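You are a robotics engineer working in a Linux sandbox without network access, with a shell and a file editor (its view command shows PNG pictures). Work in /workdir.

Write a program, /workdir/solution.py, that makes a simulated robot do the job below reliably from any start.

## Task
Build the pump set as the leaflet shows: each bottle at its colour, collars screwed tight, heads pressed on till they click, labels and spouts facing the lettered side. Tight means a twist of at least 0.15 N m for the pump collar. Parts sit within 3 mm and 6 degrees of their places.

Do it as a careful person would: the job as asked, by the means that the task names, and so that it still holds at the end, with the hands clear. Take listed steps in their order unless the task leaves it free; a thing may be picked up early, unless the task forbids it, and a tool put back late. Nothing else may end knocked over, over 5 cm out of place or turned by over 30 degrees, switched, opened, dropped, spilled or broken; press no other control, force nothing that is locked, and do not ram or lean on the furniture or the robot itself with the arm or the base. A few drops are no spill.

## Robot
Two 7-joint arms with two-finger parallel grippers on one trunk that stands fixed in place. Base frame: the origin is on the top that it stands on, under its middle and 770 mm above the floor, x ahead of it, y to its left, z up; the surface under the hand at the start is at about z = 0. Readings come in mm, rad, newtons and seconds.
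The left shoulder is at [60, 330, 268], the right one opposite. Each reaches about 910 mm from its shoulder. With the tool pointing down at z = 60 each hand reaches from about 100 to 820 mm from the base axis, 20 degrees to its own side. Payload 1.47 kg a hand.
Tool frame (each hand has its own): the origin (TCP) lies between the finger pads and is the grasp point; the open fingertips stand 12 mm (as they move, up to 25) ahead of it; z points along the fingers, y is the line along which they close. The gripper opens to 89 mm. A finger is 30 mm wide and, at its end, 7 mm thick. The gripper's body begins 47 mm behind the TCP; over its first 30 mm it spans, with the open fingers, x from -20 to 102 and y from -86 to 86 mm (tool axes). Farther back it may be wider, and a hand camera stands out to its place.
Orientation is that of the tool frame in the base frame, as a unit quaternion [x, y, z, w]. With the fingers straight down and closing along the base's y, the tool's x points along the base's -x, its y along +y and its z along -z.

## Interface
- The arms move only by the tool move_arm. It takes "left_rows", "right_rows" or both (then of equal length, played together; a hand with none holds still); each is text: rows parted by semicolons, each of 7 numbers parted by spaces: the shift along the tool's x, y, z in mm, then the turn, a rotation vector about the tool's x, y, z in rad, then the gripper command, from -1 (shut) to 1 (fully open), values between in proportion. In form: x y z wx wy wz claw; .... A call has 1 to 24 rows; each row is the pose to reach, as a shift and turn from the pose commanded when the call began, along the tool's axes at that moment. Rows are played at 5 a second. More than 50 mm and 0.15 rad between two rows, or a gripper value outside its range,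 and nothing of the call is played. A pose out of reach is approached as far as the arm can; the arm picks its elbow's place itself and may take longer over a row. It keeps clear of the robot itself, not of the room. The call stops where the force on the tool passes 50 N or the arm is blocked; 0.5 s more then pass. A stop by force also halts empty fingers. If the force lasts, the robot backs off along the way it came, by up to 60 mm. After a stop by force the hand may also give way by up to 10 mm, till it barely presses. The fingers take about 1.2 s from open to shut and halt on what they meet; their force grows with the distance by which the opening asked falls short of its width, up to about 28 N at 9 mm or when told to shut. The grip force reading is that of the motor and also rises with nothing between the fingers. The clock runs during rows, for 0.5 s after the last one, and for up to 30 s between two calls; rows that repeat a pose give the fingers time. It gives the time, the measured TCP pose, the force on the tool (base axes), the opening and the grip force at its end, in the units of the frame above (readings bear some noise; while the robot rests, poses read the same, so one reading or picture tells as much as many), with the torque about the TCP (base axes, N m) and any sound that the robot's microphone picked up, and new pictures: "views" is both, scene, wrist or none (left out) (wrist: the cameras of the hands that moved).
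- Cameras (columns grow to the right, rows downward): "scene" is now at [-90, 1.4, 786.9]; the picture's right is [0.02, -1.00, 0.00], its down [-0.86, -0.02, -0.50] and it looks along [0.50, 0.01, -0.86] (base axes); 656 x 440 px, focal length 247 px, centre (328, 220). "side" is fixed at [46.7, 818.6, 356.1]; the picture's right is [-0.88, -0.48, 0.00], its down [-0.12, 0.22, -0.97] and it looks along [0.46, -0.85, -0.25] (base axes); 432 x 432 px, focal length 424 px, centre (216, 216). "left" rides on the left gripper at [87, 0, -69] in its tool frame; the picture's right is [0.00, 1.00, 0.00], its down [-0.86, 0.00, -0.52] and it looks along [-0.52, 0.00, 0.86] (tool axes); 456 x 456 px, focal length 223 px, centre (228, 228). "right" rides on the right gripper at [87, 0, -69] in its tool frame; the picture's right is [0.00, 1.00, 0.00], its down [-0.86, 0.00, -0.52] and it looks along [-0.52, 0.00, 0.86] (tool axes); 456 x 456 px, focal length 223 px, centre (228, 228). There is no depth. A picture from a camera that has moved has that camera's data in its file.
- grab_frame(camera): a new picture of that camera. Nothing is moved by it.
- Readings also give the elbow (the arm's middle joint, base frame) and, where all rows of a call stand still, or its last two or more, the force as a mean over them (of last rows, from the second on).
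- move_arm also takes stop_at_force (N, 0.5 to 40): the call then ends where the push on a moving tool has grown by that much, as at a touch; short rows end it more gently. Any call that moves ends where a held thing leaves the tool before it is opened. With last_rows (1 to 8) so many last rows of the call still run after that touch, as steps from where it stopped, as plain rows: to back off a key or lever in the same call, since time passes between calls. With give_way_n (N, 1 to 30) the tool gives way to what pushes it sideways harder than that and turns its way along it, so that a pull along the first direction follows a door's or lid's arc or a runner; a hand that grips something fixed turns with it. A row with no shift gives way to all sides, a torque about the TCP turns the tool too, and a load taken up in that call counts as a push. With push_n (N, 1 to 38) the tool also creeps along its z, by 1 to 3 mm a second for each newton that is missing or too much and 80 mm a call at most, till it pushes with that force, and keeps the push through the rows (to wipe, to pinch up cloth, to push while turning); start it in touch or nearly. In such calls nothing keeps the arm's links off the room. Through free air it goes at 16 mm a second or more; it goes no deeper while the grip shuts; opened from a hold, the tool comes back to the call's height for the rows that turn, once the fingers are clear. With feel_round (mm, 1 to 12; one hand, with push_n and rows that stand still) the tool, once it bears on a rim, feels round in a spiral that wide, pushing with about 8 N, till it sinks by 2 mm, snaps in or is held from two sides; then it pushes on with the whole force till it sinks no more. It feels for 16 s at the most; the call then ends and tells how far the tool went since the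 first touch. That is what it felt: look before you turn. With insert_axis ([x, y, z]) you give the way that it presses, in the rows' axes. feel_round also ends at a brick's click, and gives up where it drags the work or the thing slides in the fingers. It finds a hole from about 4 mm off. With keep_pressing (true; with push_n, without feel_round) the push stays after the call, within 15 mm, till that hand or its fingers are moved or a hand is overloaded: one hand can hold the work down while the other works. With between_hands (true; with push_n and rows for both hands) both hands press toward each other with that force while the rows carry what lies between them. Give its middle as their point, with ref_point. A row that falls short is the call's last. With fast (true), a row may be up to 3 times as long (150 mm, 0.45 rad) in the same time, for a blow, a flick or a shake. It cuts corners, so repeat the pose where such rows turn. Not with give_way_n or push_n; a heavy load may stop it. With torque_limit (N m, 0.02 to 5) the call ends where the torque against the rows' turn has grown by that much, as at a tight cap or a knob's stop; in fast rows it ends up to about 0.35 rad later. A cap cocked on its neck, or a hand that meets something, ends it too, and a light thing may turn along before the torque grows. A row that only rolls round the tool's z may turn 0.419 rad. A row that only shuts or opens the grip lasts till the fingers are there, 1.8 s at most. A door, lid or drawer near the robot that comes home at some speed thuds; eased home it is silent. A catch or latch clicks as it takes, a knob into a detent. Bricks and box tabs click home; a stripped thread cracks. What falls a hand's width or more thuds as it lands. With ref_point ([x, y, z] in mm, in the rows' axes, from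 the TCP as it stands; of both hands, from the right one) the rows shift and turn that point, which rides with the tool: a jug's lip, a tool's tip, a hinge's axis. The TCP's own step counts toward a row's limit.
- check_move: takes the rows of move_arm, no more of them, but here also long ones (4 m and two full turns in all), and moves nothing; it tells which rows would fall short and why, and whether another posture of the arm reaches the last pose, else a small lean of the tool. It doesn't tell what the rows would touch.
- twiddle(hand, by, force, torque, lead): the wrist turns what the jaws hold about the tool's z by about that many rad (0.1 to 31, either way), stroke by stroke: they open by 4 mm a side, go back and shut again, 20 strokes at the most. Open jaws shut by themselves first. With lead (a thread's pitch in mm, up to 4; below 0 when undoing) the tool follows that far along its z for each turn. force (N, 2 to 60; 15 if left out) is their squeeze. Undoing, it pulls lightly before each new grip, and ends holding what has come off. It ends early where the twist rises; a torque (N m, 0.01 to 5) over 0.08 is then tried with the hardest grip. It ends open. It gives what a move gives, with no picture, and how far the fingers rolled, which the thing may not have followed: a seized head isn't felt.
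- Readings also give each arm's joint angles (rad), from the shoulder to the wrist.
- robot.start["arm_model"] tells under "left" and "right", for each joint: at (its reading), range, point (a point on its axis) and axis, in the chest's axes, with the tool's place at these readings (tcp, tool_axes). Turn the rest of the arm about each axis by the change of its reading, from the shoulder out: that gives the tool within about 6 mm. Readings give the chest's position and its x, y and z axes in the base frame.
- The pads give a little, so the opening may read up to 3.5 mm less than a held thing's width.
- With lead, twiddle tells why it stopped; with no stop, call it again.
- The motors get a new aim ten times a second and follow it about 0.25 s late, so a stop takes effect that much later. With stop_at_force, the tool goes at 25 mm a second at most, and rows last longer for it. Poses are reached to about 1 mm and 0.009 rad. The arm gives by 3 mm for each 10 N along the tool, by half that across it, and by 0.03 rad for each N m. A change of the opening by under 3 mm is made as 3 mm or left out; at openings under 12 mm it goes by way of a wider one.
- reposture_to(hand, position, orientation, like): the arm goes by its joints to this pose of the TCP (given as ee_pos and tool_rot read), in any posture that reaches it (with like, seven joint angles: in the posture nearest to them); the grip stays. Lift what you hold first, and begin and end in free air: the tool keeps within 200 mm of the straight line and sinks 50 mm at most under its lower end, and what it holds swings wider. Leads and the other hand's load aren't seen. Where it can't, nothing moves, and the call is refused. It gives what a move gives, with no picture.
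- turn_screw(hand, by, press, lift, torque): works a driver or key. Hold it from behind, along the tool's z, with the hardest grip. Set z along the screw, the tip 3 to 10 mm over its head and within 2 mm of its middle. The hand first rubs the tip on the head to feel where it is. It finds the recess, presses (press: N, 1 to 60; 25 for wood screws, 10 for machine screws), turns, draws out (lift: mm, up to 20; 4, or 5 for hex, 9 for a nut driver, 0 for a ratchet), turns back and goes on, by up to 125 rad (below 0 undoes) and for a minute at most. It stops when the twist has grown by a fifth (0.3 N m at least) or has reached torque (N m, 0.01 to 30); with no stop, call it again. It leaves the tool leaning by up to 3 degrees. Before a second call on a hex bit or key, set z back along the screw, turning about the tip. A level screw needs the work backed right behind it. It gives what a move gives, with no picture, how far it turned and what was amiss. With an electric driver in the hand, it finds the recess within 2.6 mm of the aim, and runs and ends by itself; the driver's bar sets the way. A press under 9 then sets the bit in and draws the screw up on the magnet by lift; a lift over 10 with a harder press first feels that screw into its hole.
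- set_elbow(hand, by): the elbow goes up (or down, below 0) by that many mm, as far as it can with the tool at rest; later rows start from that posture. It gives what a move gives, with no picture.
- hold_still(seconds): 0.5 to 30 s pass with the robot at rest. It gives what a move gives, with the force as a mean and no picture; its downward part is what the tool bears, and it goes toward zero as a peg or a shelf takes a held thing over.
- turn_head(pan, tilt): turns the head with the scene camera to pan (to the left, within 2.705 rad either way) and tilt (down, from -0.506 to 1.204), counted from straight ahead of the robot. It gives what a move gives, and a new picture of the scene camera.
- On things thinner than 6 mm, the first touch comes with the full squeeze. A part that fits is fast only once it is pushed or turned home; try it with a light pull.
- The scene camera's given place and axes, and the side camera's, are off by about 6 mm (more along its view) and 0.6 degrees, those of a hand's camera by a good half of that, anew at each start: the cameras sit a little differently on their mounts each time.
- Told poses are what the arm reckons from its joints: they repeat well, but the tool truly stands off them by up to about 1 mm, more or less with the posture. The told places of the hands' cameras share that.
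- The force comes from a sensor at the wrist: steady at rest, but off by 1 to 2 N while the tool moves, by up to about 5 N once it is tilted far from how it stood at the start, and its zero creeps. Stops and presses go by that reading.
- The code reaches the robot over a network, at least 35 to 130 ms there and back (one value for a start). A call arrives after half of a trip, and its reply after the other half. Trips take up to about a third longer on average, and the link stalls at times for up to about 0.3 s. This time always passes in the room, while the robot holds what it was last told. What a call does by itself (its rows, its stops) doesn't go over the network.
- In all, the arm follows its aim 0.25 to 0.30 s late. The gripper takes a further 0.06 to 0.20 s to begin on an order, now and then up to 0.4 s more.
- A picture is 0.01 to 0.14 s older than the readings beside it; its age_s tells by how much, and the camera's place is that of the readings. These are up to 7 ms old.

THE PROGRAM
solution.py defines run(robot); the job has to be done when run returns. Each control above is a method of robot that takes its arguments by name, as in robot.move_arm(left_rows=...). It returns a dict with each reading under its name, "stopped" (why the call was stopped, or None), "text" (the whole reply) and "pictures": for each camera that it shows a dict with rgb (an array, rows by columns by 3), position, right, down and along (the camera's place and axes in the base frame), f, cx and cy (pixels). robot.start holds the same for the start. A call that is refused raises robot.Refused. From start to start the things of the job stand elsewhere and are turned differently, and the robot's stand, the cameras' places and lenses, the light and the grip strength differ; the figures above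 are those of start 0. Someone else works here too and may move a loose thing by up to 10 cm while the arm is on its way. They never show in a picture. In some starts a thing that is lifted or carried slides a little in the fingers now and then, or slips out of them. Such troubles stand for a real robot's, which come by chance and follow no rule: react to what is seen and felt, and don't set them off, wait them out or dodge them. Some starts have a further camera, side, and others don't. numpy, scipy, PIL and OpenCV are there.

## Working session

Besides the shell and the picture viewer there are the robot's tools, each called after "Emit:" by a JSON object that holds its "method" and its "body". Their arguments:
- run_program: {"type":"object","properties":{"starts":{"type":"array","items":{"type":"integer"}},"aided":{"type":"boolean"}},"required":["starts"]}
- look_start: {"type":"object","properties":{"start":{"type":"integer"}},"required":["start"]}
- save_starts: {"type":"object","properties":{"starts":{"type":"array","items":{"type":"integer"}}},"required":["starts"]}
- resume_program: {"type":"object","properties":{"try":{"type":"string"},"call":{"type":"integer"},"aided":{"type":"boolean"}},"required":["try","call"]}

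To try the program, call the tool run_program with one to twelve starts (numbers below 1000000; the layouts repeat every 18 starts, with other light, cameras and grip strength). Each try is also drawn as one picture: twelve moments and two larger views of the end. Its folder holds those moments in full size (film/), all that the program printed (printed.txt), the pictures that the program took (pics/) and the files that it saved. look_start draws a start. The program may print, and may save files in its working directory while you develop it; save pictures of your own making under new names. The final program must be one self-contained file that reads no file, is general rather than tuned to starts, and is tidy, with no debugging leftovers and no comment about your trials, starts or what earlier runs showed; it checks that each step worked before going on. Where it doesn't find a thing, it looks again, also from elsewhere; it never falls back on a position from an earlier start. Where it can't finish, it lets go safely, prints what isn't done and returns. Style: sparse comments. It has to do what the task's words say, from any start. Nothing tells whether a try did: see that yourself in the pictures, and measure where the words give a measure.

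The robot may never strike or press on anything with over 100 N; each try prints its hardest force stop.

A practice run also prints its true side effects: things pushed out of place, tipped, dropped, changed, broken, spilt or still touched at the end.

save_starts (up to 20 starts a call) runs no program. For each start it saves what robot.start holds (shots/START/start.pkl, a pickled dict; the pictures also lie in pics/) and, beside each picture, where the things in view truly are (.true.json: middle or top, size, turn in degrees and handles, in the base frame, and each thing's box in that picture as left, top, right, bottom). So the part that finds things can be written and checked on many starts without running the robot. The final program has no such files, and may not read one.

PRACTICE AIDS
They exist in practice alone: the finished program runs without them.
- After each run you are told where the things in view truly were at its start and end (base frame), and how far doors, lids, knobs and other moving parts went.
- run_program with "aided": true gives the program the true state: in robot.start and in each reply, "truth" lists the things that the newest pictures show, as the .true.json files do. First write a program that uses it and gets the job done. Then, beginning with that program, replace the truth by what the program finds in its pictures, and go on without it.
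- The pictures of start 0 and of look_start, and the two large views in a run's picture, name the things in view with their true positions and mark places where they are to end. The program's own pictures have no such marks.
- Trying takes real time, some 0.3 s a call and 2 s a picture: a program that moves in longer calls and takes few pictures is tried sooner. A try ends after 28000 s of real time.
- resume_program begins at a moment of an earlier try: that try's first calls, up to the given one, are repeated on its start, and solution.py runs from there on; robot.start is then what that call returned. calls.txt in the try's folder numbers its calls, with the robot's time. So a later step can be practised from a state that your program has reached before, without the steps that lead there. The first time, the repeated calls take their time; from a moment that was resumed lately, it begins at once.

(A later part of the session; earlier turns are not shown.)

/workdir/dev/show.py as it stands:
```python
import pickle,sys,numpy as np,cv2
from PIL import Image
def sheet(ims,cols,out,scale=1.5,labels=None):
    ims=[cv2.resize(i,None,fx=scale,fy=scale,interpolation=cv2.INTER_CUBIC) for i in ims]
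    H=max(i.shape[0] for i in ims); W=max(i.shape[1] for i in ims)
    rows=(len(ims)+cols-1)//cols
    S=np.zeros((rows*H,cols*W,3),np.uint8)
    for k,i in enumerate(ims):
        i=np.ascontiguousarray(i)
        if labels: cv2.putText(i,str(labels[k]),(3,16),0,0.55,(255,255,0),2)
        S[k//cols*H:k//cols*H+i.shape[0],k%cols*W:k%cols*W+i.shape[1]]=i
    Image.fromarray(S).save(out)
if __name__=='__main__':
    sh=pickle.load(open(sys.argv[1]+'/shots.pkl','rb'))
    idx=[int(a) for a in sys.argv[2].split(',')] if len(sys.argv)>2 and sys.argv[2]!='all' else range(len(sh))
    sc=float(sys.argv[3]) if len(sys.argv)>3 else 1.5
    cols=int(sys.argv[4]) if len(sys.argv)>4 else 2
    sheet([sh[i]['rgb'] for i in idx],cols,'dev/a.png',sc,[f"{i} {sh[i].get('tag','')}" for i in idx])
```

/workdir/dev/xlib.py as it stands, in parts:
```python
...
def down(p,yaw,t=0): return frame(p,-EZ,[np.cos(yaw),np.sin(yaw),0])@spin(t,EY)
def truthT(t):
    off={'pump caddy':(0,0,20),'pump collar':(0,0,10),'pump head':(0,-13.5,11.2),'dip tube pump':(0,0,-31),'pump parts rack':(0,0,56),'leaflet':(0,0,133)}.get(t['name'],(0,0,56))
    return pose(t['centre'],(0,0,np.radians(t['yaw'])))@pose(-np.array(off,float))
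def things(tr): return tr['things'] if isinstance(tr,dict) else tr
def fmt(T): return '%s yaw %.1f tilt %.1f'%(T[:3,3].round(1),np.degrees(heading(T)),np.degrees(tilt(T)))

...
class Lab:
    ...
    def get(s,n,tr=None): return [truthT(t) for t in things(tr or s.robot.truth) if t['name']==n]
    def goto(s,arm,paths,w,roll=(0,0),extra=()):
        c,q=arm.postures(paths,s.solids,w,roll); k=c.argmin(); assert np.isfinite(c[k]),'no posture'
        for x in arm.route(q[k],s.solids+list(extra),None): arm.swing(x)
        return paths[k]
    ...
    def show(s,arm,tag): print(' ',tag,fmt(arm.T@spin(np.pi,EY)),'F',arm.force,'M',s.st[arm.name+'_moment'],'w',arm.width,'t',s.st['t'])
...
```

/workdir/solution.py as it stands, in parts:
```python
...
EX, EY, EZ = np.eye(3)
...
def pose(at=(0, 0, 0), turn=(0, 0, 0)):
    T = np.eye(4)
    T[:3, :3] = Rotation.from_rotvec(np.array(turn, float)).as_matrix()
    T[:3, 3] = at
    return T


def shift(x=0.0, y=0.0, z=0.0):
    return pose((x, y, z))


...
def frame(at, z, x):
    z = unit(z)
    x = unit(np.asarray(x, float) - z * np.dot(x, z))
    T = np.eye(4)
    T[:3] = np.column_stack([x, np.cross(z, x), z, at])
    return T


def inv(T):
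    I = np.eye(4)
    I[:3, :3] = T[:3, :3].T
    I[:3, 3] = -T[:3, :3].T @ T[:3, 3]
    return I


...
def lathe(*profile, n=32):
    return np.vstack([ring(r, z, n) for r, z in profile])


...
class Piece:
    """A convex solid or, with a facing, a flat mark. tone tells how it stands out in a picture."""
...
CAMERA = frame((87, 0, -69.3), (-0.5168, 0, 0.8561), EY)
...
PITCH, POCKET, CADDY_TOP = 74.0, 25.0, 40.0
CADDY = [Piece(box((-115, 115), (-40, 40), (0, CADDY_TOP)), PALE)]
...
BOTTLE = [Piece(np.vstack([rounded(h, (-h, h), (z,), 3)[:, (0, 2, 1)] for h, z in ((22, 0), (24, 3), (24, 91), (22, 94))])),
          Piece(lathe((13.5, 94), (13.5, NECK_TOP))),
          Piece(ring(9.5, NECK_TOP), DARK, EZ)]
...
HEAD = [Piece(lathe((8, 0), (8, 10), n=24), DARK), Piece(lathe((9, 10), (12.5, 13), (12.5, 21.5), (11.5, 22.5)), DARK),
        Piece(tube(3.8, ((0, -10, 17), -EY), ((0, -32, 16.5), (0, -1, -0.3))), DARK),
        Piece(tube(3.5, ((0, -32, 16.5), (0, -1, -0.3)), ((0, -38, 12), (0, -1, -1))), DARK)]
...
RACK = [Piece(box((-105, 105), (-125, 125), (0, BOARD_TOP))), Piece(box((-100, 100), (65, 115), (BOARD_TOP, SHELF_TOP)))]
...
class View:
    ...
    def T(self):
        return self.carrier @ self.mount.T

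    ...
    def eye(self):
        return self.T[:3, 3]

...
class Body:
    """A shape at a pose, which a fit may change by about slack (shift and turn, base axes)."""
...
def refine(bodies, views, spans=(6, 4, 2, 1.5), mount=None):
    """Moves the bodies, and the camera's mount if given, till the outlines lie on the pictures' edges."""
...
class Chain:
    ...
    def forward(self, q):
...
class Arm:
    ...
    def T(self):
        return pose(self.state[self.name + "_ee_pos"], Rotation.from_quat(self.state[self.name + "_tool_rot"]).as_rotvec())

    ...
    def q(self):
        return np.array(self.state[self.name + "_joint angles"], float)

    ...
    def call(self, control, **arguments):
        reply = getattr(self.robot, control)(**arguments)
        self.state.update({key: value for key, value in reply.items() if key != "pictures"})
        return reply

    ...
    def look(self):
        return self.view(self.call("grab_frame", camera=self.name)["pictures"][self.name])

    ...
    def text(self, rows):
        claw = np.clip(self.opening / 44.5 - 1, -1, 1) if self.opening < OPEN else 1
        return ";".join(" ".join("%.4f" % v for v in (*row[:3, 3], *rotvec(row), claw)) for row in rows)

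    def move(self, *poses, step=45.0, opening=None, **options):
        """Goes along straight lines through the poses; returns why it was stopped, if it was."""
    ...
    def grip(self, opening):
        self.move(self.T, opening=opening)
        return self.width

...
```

```bash
cd /workdir; d=$(ls -d runs/* | tail -1); cut -c1-330 $d/printed.txt; tail -3 $d/calls.txt
```

```text
['stopped', 'text', 't', 'left_ee_pos', 'left_tool_rot', 'left_wrist_force', 'left_moment', 'left_grip_width', 'left_gripper_force', 'left_joint angles', 'left_elbow', 'right_ee_pos', 'right_tool_rot', 'right_wrist_force', 'right_moment', 'right_grip_width', 'right_gripper_force', 'right_joint angles', 'right_elbow', "right join
collar [ 378.7 -130.3    7.9] yaw 0.0 tilt 0.0 0.7525773195876289
  grip [ 378.6 -129.8   37.4] yaw -0.2 tilt 0.1 F [ 0.3 -0.4  0.2] M [0.08, 0.01, 0.0] w 34.0 t 158.1
  [166.1] move_arm stopped: stopped in row 13 (right hand): the force on the tool changed by as much as was asked; the commanded pose now lies on the row's line, as far along as 
  on [375.    0.9 158.3] yaw -59.9 tilt 0.0 F [-0.3  0.2  0.8] M [0.01, -0.06, 0.0] w 34.0 t 166.1
   truth pump collar [376.0, 0.0, 139.0] -151.0 0
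   truth pump collar [378.0, -193.0, 18.0] -91.0 0
   truth pump collar [376.0, -255.0, 18.0] -91.0 0
  [220.0] twiddle: fingers rolled: 14.992 | strokes: 6
  tw [376.8  -0.9 148.3] yaw 160.7 tilt 0.6 F [ 0.  -0.1  0.2] M [0.02, -0.01, -0.01] w 51.3 t 220.0
['t: 220.0', 'head pan, tilt: [0.105, 1.047]', 'fingers rolled: 14.992', 'strokes: 6']
   truth pump caddy [378.0, 75.0, 20.0] 88.0 0
   truth teal pump bottle [376.0, 0.0, 68.0] 88.0 0
   truth pump collar [376.0, 0.0, 121.0] 71.0 0
   truth pump collar [378.0, -193.0, 18.0] -91.0 0
   truth pump collar [376.0, -255.0, 18.0] -91.0 0
  [245.1] twiddle stopped: the twist at the wrist rose to the torque asked for
  [245.1] twiddle: fingers rolled: 1.937 | strokes: 3
  tw [375.9   1.5 147.4] yaw -76.0 tilt 0.5 F [-0.3 -0.1  0.3] M [0.01, -0.05, -0.01] w 50.8 t 245.1
['t: 245.1', 'head pan, tilt: [0.105, 1.047]', 'fingers rolled: 1.937', 'strokes: 3', 'stopped: the twist at the wrist rose to the torque asked for']
   truth pump caddy [378.0, 75.0, 20.0] 88.0 0
   truth teal pump bottle [376.0, 1.0, 68.0] 88.0 0
   truth pump collar [376.0, 1.0, 120.0] -24.0 0
   truth pump collar [378.0, -193.0, 18.0] -91.0 0
   truth pump collar [376.0, -255.0, 18.0] -91.0 0
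   truth pump caddy [378.0, 75.0, 20.0] 88.0 0
   truth teal pump bottle [376.0, 1.0, 68.0] 88.0 0
   truth dip tube pump [376.0, 1.0, 93.0] -64.0 0
   truth purple pump bottle [378.0, 75.0, 68.0] 89.0 0
   truth dip tube pump [378.0, 75.0, 93.0] -61.0 0
   truth orange pump bottle [380.0, 149.0, 68.0] 88.0 0
   truth dip tube pump [379.0, 148.0, 93.0] -62.0 0
   truth pump collar [376.0, 1.0, 120.0] -24.0 0
   truth pump collar [378.0, -193.0, 18.0] -91.0 0
   truth pump collar [376.0, -255.0, 18.0] -91.0 0
   truth bottle board [375.0, 272.0, 4.0] -90.0 0
collar [ 377.5 -192.4    7.8] yaw -0.0 tilt 0.0 0.7938144329896907
  grip [ 377.9 -192.3   36.8] yaw 0.2 tilt 0.0 F [-0.3 -0.2  0.7] M [0.03, -0.06, -0.01] w 34.0 t 253.9
  [262.8] move_arm stopped: stopped in row 16 (right hand): the force on the tool changed by as much as was asked; the commanded pose now lies on the row's line, as far along as 
  on [377.6  75.  144.6] yaw -60.2 tilt 0.0 F [-0.4  0.   1.4] M [0.02, -0.1, -0.01] w 33.5 t 262.8
   truth pump collar [376.0, 1.0, 120.0] -24.0 0
   truth pump collar [378.0, 75.0, 126.0] -157.0 0
   truth pump collar [376.0, -255.0, 18.0] -91.0 0
Traceback (most recent call last):
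  File "solution.py", line 724, in run
    try: main(robot)
         ~~~~^^^^^^^
  File "solution.py", line 752, in main
    o=R.call('hold_still',seconds=.5); allow=o['right joints allow a turn about the tool\'s z of']; print('allow',allow)
                                             ~^^^^^^^^^^^^^^^^^^^^^^^^^^^^^^^^^^^^^^^^^^^^^^^^^^^^
KeyError: "right joints allow a turn about the tool's z of"
140 262.8 s move_arm
141 262.9 s grab_frame
142 264.0 s hold_still
```

```bash
cd /workdir; cat > dev/e7.py <<'E'
def brief(o): print('   ',[l for l in o['text'].split('\n') if not l.startswith(('left','right_','chest','head pan','t:'))])
def main(robot):
    lab=Lab(robot); L,R,goto,show,tshow=lab.L,lab.R,lab.goto,lab.show,lab.tshow
    R.opening=0
    R.mount.T=CAMERA@pose([-0.32, 1.63, 1.59],[0.01048, -0.00291, -0.00556])
    caddy=pose((377.1,75.1,0),(0,0,np.radians(88.4))); rack=pose((373,-192,0),(0,0,np.radians(-91)))
    lab.solids+=[(RACK,rack),(CADDY,caddy)]+[(BOTTLE+[Piece(lathe((8,112),(8,150)))],caddy@shift(PITCH*k,0,12)) for k in(-1,0,1)]
    robot.tag='collar'
    def coll():
        for t in things(robot.truth):
            if t['name'] in('pump caddy','pump collar','pump head') and t['centre'][1]>-30: print('   truth',t['name'],t['centre'],t['yaw'],t['tilt'])
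    for i in range(6):
        ax=R.chain.forward(R.q[None]); sense=ax[1][0,6]@ax[2][0,:3,2]
        room=(R.chain.high[6]-R.q[6]) if sense>0 else (R.q[6]-R.chain.low[6])
        n=int(min(room-.3,5.5)/.25); print('room',room,n)
        if n>0:
            txt=';'.join('0 0 0 0 0 %.3f -1'%(.25*(j+1)) for j in range(n))
            o=R.call('move_arm',right_rows=txt,torque_limit=.2,push_n=4)
            show(R,'turned %d'%n); brief(o); R.look(); coll()
            if o['stopped']: break
        R.grip(43); z=R.T[2,3]
        room=(R.q[6]-R.chain.low[6]) if sense>0 else (R.chain.high[6]-R.q[6]); n=int(min(room-.3,5.8)/.4)
        R.call('move_arm',right_rows=';'.join('0 0 0 0 0 %.3f %.3f'%(-.4*(j+1),43/44.5-1) for j in range(n))); R.grip(0); show(R,'regrip')
    for tq in (.25,.35,.5):
        o=R.call('twiddle',hand='right',by=2,torque=tq,lead=2.5); show(R,'tw %.2f'%tq); brief(o); R.look(); coll()
    R.grip(46); R.move(shift(z=40)@R.T); R.look(); R.move(shift(z=40)@R.T)
    robot.tag='head'
    for k,(c,yaw) in enumerate([((334,-108,19),-171),((317,-245,19),5)]):
        H=truthT(dict(name='pump head',centre=c,yaw=yaw))
        G=[frame((0,0,34.5),-EZ,s*EY) for s in(1,-1)]
        path=goto(R,[[shift(z=150)@H@g,H@g] for g in G],40); g=inv(H)@path[1]
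        R.move(shift(z=40)@path[1],opening=38); v=R.look(); b=Body(HEAD,H,(5,5,.5,.005,.005,.1)); refine([b],[v]); print('head',fmt(b.T),b.support)
        R.move(b.T@g); R.grip(0); show(R,'grip'); R.move(shift(z=190)@R.T); R.look()
        P=caddy@shift(PITCH*(k-1),0,12)
        path=goto(R,[[P@shift(z=175)@g,P@shift(z=135)@g]],25)
        R.look(); R.move(P@shift(z=156)@g); R.look(); coll()
        R.move(P@shift(z=135)@g,step=3,stop_at_force=3); show(R,'touch'); print('socket',(R.T@inv(g))[:3,3]); R.look(); coll()
        if k==0: o=R.call('move_arm',right_rows=R.text([np.eye(4)]*10),push_n=25,feel_round=3); brief(o)
        else:
            for f in (6,10,14,18,22,26):
                o=R.call('move_arm',right_rows=R.text([np.eye(4)]*8),push_n=f); brief(o); show(R,'push %d'%f)
        show(R,'press'); print('socket',(R.T@inv(g))[:3,3]); R.look(); coll()
        R.grip(40); R.move(shift(z=40)@R.T); R.look(); coll()
    for a in (0,1.6,3.1):
        goto(R,[[down(caddy[:3,3]+(0,-30,230),b)]*2 for b in (a-.2,a,a+.2)],40); R.look()
E
cat src/*.py dev/xlib.py dev/e7.py > solution.py
```

```text
(no output)
```

Emit:
{"method": "resume_program", "body": {"try": "012_start1", "call": 142, "aided": true}}

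```text
start 1: the program ran to its end; ended at 403 s after 71 calls; force stops 0; side effects: none; picture: runs/013_start1/film.png
truly, at the start (base frame, mm): pump caddy middle [378.0, 75.0, 20.0], turned 88.0 degrees; teal pump bottle middle [406.0, 288.0, 64.0], turned -70.0 degrees; dip tube pump middle [465.0, -132.0, 81.0], turned -91.0 degrees; purple pump bottle middle [482.0, 300.0, 64.0], turned 176.0 degrees; dip tube pump middle [463.0, -194.0, 81.0], turned -91.0 degrees; orange pump bottle middle [329.0, 300.0, 64.0], turned -148.0 degrees; dip tube pump middle [462.0, -256.0, 81.0], turned -91.0 degrees; pump collar middle [380.0, -131.0, 18.0], turned -91.0 degrees; pump head middle [334.0, -108.0, 19.0], turned -171.0 degrees; pump collar middle [378.0, -193.0, 18.0], turned -91.0 degrees; pump head middle [202.0, -188.0, 11.0], turned -18.0 degrees; pump collar middle [377.0, -255.0, 18.0], turned -91.0 degrees; pump head middle [317.0, -245.0, 19.0], turned 5.0 degrees; pump parts rack middle [373.0, -192.0, 56.0], turned -91.0 degrees; bottle board middle [375.0, 272.0, 4.0], turned -90.0 degrees; hair roller middle [350.0, -554.0, 133.0], turned 180.0 degrees
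truly, at the end (base frame, mm): pump caddy middle [378.0, 75.0, 20.0], turned 88.0 degrees; teal pump bottle middle [377.0, 1.0, 68.0], turned 88.0 degrees; dip tube pump middle [376.0, 2.0, 93.0], turned -64.0 degrees; purple pump bottle middle [379.0, 76.0, 68.0], turned 88.0 degrees; dip tube pump middle [379.0, 76.0, 93.0], turned -62.0 degrees; orange pump bottle middle [380.0, 149.0, 68.0], turned 88.0 degrees; dip tube pump middle [379.0, 148.0, 93.0], turned -62.0 degrees; pump collar middle [377.0, 1.0, 120.0], turned -23.0 degrees; pump head middle [389.0, 1.0, 160.0], turned 88.0 degrees; pump collar middle [379.0, 76.0, 120.0], turned -165.0 degrees; pump head middle [202.0, -188.0, 11.0], turned -18.0 degrees; pump collar middle [376.0, -255.0, 18.0], turned -91.0 degrees; pump head middle [393.0, 75.0, 160.0], turned 88.0 degrees; pump parts rack middle [373.0, -192.0, 56.0], turned -91.0 degrees; bottle board middle [375.0, 272.0, 4.0], turned -90.0 degrees; leaflet middle [700.0, 153.0, 133.0], turned -97.0 degrees
truly, parts that move: white drawer unit top drawer slides from 0 (shut) to 250 (open) mm: -0 at the start, -0 to -0 on the way, -0 at the end; cocoa matte eyeshadow palette lid turns from 0 (shut) to 115 (open) degrees: -0 at the start, -0 to -0 on the way, -0 at the end
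8.0, 75.0, 20.0] 88.0 0
   truth pump collar [377.0, 1.0, 120.0] -23.0 0
   truth pump head [389.0, 1.0, 160.0] 88.0 0
   truth pump collar [378.0, 75.0, 120.0] -167.0 0
   truth pump head [392.0, 74.0, 180.0] 88.0 0
  [376.9] move_arm stopped: stopped in row 6 (right hand): the force on the tool changed by as much as was asked; the commanded pose now lies on the row's line, as far along as t
  touch [377.3  75.2 191.4] yaw -1.7 tilt 0.0 F [-0.3 -0.6  1. ] M [0.05, -0.02, 0.0] w 24.8 t 376.9
socket [377.3  75.2 156.9]
   truth pump caddy [378.0, 75.0, 20.0] 88.0 0
   truth pump collar [377.0, 1.0, 120.0] -23.0 0
   truth pump head [389.0, 1.0, 160.0] 88.0 0
   truth pump collar [378.0, 75.0, 120.0] -167.0 0
   truth pump head [392.0, 75.0, 169.0] 88.0 0
    ["right joints allow a turn about the tool's z of: [5.411, -0.873]"]
  push 6 [377.6  75.5 190.4] yaw -1.7 tilt 0.3 F [-0.9 -1.3  5.8] M [0.03, 0.01, 0.0] w 24.8 t 379.2
    ["right joints allow a turn about the tool's z of: [5.411, -0.873]"]
  push 10 [377.5  75.3 188.6] yaw -1.7 tilt 0.4 F [-1.5 -1.   9.3] M [0.0, -0.07, 0.0] w 24.8 t 381.4
    ["right joints allow a turn about the tool's z of: [5.411, -0.873]"]
  push 14 [377.8  76.3 187.6] yaw -1.7 tilt 0.4 F [-2.3 -2.2 13.9] M [-0.06, 0.01, 0.01] w 24.8 t 383.6
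  [385.8] move_arm: heard: snap
    ["right joints allow a turn about the tool's z of: [5.411, -0.873]", 'heard: snap']
  push 18 [378.1  77.2 183. ] yaw -1.6 tilt 0.7 F [-4.  -2.8 18.1] M [-0.07, 0.03, 0.02] w 24.8 t 385.8
    ["right joints allow a turn about the tool's z of: [5.411, -0.873]"]
  push 22 [378.3  77.4 182.8] yaw -1.6 tilt 0.8 F [-4.2 -3.2 21.8] M [-0.09, 0.04, 0.03] w 24.8 t 388.0
    ["right joints allow a turn about the tool's z of: [5.411, -0.873]"]
  push 26 [378.9  78.  181.1] yaw -1.6 tilt 1.1 F [-4.3 -4.4 25. ] M [-0.03, -0.01, 0.02] w 24.8 t 390.2
  press [378.9  78.  181.1] yaw -1.6 tilt 1.1 F [-4.3 -4.4 25. ] M [-0.03, -0.01, 0.02] w 24.8 t 390.2
socket [379.3206438   78.47706994 146.60586335]
   truth pump caddy [378.0, 75.0, 20.0] 88.0 0
   truth pump collar [377.0, 1.0, 120.0] -23.0 0
   truth pump head [389.0, 1.0, 160.0] 88.0 0
   truth pump collar [379.0, 77.0, 120.0] -165.0 1
   truth pump head [393.0, 78.0, 160.0] 88.0 2
   truth pump caddy [378.0, 75.0, 20.0] 88.0 0
   truth pump collar [377.0, 1.0, 120.0] -23.0 0
   truth pump head [389.0, 1.0, 160.0] 88.0 0
   truth pump collar [379.0, 76.0, 120.0] -165.0 0
   truth pump head [393.0, 75.0, 160.0] 88.0 2
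```

```bash
cd /workdir; d=$(ls -d runs/* | tail -1); cut -c1-300 $d/printed.txt | head -90; tail -3 $d/calls.txt
```

```text
room 4.23233 15
  turned 15 [377.6  75.2 142.9] yaw 84.6 tilt 0.2 F [-1.1 -0.8  3.8] M [0.01, -0.04, 0.02] w 34.0 t 267.6
    ["right joints allow a turn about the tool's z of: [0.524, -5.76]"]
   truth pump caddy [378.0, 75.0, 20.0] 88.0 0
   truth pump collar [376.0, 1.0, 120.0] -24.0 0
   truth pump collar [378.0, 75.0, 124.0] -7.0 0
  regrip [377.2  75.2 141.8] yaw 22.8 tilt 0.2 F [-0.4 -0.2  0.6] M [-0.01, -0.08, 0.0] w 34.0 t 273.5
room 5.62033 21
  turned 21 [377.4  74.9 139.1] yaw 81.7 tilt 0.3 F [-0.2 -0.3  3.3] M [0.0, -0.02, 0.01] w 34.0 t 278.3
    ["right joints allow a turn about the tool's z of: [0.524, -5.76]"]
   truth pump caddy [378.0, 75.0, 20.0] 88.0 0
   truth pump collar [376.0, 1.0, 120.0] -24.0 0
   truth pump collar [378.0, 75.0, 122.0] 52.0 0
  regrip [377.   74.8 137.7] yaw 20.1 tilt 0.1 F [-0.3  0.4  0.5] M [-0.06, -0.05, -0.01] w 34.0 t 283.8
room 5.54533 20
  [287.7] move_arm stopped: stopped in row 17 (right hand): the torque grew by the amount asked; the commanded pose is now the measured one
  turned 20 [377.7  74.9 135.3] yaw 162.9 tilt 0.3 F [-0.3  0.7  1.1] M [0.01, -0.04, -0.09] w 32.7 t 287.7
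    ["right joints allow a turn about the tool's z of: [1.92, -4.363]", 'stopped in row 17 (right hand): the torque grew by the amount asked; the commanded pose is now the measured one']
   truth pump caddy [378.0, 75.0, 20.0] 88.0 0
   truth pump collar [376.0, 1.0, 120.0] -24.0 0
   truth pump collar [378.0, 75.0, 120.0] -154.0 0
  [300.2] twiddle stopped: the twist at the wrist rose to the torque asked for
  [300.2] twiddle: fingers rolled: 0.192 | strokes: 2
  tw 0.25 [377.2  75.  135.1] yaw 148.6 tilt 0.3 F [-0.3 -0.1  0.4] M [0.02, -0.06, 0.0] w 49.7 t 300.2
    ['fingers rolled: 0.192', 'strokes: 2', 'stopped: the twist at the wrist rose to the torque asked for']
   truth pump caddy [378.0, 75.0, 20.0] 88.0 0
   truth pump collar [376.0, 1.0, 120.0] -23.0 0
   truth pump collar [378.0, 74.0, 120.0] -163.0 0
  [314.7] twiddle stopped: the twist at the wrist rose to the torque asked for
  [314.7] twiddle: fingers rolled: 0.384 | strokes: 2
  tw 0.35 [377.7  74.4 135.3] yaw 116.7 tilt 0.2 F [-0.2  0.1  0. ] M [-0.01, -0.03, -0.01] w 49.7 t 314.7
    ['fingers rolled: 0.384', 'strokes: 2', 'stopped: the twist at the wrist rose to the torque asked for']
   truth pump caddy [378.0, 75.0, 20.0] 88.0 0
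   truth pump collar [376.0, 1.0, 120.0] -23.0 0
   truth pump collar [378.0, 75.0, 120.0] -163.0 0
  [339.6] twiddle: fingers rolled: 2.007 | strokes: 3
  tw 0.50 [375.8  74.8 135.6] yaw 124.3 tilt 0.7 F [-0.2 -0.2  0.5] M [0.03, -0.04, -0.01] w 50.0 t 339.6
    ['fingers rolled: 2.007', 'strokes: 3']
   truth pump caddy [378.0, 75.0, 20.0] 88.0 0
   truth pump collar [376.0, 1.0, 120.0] -23.0 0
   truth pump collar [378.0, 75.0, 120.0] -167.0 0
head [ 336.  -122.4    7.7] yaw -170.7 tilt 0.0 0.7333333333333333
  grip [ 336.  -122.6   42.5] yaw 99.2 tilt 0.3 F [-0.6 -0.4  0.9] M [0.06, -0.08, -0.01] w 24.8 t 348.8
   truth pump caddy [378.0, 75.0, 20.0] 88.0 0
   truth pump collar [376.0, 1.0, 120.0] -23.0 0
   truth pump head [391.0, 0.0, 180.0] 88.0 0
   truth pump collar [378.0, 75.0, 120.0] -167.0 0
  [358.8] move_arm stopped: stopped in row 6 (right hand): the force on the tool changed by as much as was asked; the commanded pose now lies on the row's line, as far along as t
  touch [374.8   1.  192.4] yaw -1.5 tilt 0.3 F [-0.7  0.5  1.1] M [-0.06, -0.08, -0.01] w 24.8 t 358.8
socket [374.80269052   1.20696316 157.90062089]
   truth pump caddy [378.0, 75.0, 20.0] 88.0 0
   truth pump collar [377.0, 1.0, 120.0] -23.0 0
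   truth pump head [390.0, 1.0, 169.0] 88.0 1
   truth pump collar [378.0, 75.0, 120.0] -167.0 0
  [362.9] move_arm stopped: stopped in row 10 (right hand): it sank and bears again, or is held from two sides; the commanded pose is now the measured one
  [362.9] move_arm: the right tool went since the first touch: [-0.3, 0.7, -7.5] | heard: snap
    ["right joints allow a turn about the tool's z of: [5.236, -0.698]", 'the right tool went since the first touch: [-0.3, 0.7, -7.5]', 'heard: snap', 'stopped in row 10 (right hand): it sank and bears again, or is held from two sides; the commanded pose is now the measured one']
  press [374.7   2.  183.2] yaw -1.8 tilt 0.2 F [-0.5 -0.7  1.9] M [0.02, 0.0, 0.0] w 24.8 t 362.9
socket [374.77008592   2.06787849 148.70013796]
   truth pump caddy [378.0, 75.0, 20.0] 88.0 0
   truth pump collar [377.0, 1.0, 120.0] -23.0 0
   truth pump head [390.0, 1.0, 160.0] 88.0 1
   truth pump collar [378.0, 75.0, 120.0] -167.0 0
   truth pump caddy [378.0, 75.0, 20.0] 88.0 0
   truth pump collar [377.0, 1.0, 120.0] -23.0 0
   truth pump head [389.0, 1.0, 160.0] 88.0 0
   truth pump collar [378.0, 75.0, 120.0] -167.0 0
head [ 315.4 -230.     7.7] yaw 5.2 tilt 0.0 0.7763157894736842
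  grip [ 315.6 -230.3   42.1] yaw -84.5 tilt 0.2 F [-0.1 -0.1  0.5] M [0.01, -0.02, 0.0] w 24.8 t 370.5
   truth pump caddy [378.0, 75.0, 20.0] 88.0 0
   truth pump collar [377.0, 1.0, 120.0] -23.0 0
   truth pump head [389.0, 1.0, 160.0] 88.0 0
   truth pump collar [378.0, 75.0, 120.0] -167.0 0
   truth pump head [392.0, 74.0, 180.0] 88.0 0
  [376.9] move_arm stopped: stopped in row 6 (right hand): the force on the tool changed by as much as was asked; the commanded pose now lies on the row's line, as far along as t
  touch [377.3  75.2 191.4] yaw -1.7 tilt 0.0 F [-0.3 -0.6  1. ] M [0.05, -0.02, 0.0] w 24.8 t 376.9
socket [377.3  75.2 156.9]
   truth pump caddy [378.0, 75.0, 20.0] 88.0 0
   truth pump collar [377.0, 1.0, 120.0] -23.0 0
   truth pump head [389.0, 1.0, 160.0] 88.0 0
   truth pump collar [378.0, 75.0, 120.0] -167.0 0
   truth pump head [392.0, 75.0, 169.0] 88.0 0
    ["right joints allow a turn about the tool's z of: [5.411, -0.873]"]
  push 6 [377.6  75.5 190.4] yaw -1.7 tilt 0.3 F [-0.9 -1.3  5.8] M [0.03, 0.01, 0.0] w 24.8 t 379.2
    ["right joints allow a turn about the tool's z of: [5.411, -0.873]"]
  push 10 [377.5  75.3 188.6] yaw -1.7 tilt 0.4 F [-1.5 -1.   9.3] M [0.0, -0.07, 0.0] w 24.8 t 381.4
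    ["right joints allow a turn about the tool's z of: [5.411, -0.873]"]
  push 14 [377.8  76.3 187.6] yaw -1.7 tilt 0.4 F [-2.3 -2.2 13.9] M [-0.06, 0.01, 0.01] w 24.8 t 383.6
  [385.8] move_arm: heard: snap
    ["right joints allow a turn about the tool's z of: [5.411, -0.873]", 'heard: snap']
211 400.3 s grab_frame
212 402.9 s reposture_to
213 403.0 s grab_frame
```

```bash
cd /workdir; python3 - <<'E'
import json,glob,pickle
for s in range(18):
    seen={}
    for f in glob.glob(f'shots/{s}/pics/*.true.json'):
        for t in json.load(open(f))['things']:
            seen[(t['name'],tuple(t['centre']))]=t
    sh={'pump caddy':'CAD','pump parts rack':'RACK','bottle board':'BRD','leaflet':'LF','pump collar':'c','pump head':'h','teal pump bottle':'T','purple pump bottle':'P','orange pump bottle':'O'}
    out=[]
    for k in sorted(seen):
        t=seen[k]
        if t['name']=='dip tube pump' and t['tilt']==0: continue
        n=sh.get(t['name'],t['name'])
        out.append('%s(%d,%d,%d|%d%s)'%(n,*t['centre'],t['yaw'],('/%d'%t['tilt']) if t.get('tilt') else '')+('' if t['name'] in sh else str([int(v) for v in t['size']])))
    print(s,' '.join(out))
E
python3 - <<'E'
import pickle,sys
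sys.path.insert(0,'/workdir/dev')
from show import sheet
ims=[pickle.load(open(f'/workdir/shots/{s}/start.pkl','rb'))['pictures']['scene']['rgb'][20:400,60:600] for s in range(18)]
sheet(ims[:9],3,'/workdir/dev/a.png',1.2,list(range(9))); sheet(ims[9:],3,'/workdir/dev/b.png',1.2,list(range(9,18)))
E
```

```text
Traceback (most recent call last):
  File "<stdin>", line 13, in <module>
KeyError: 'yaw'
```

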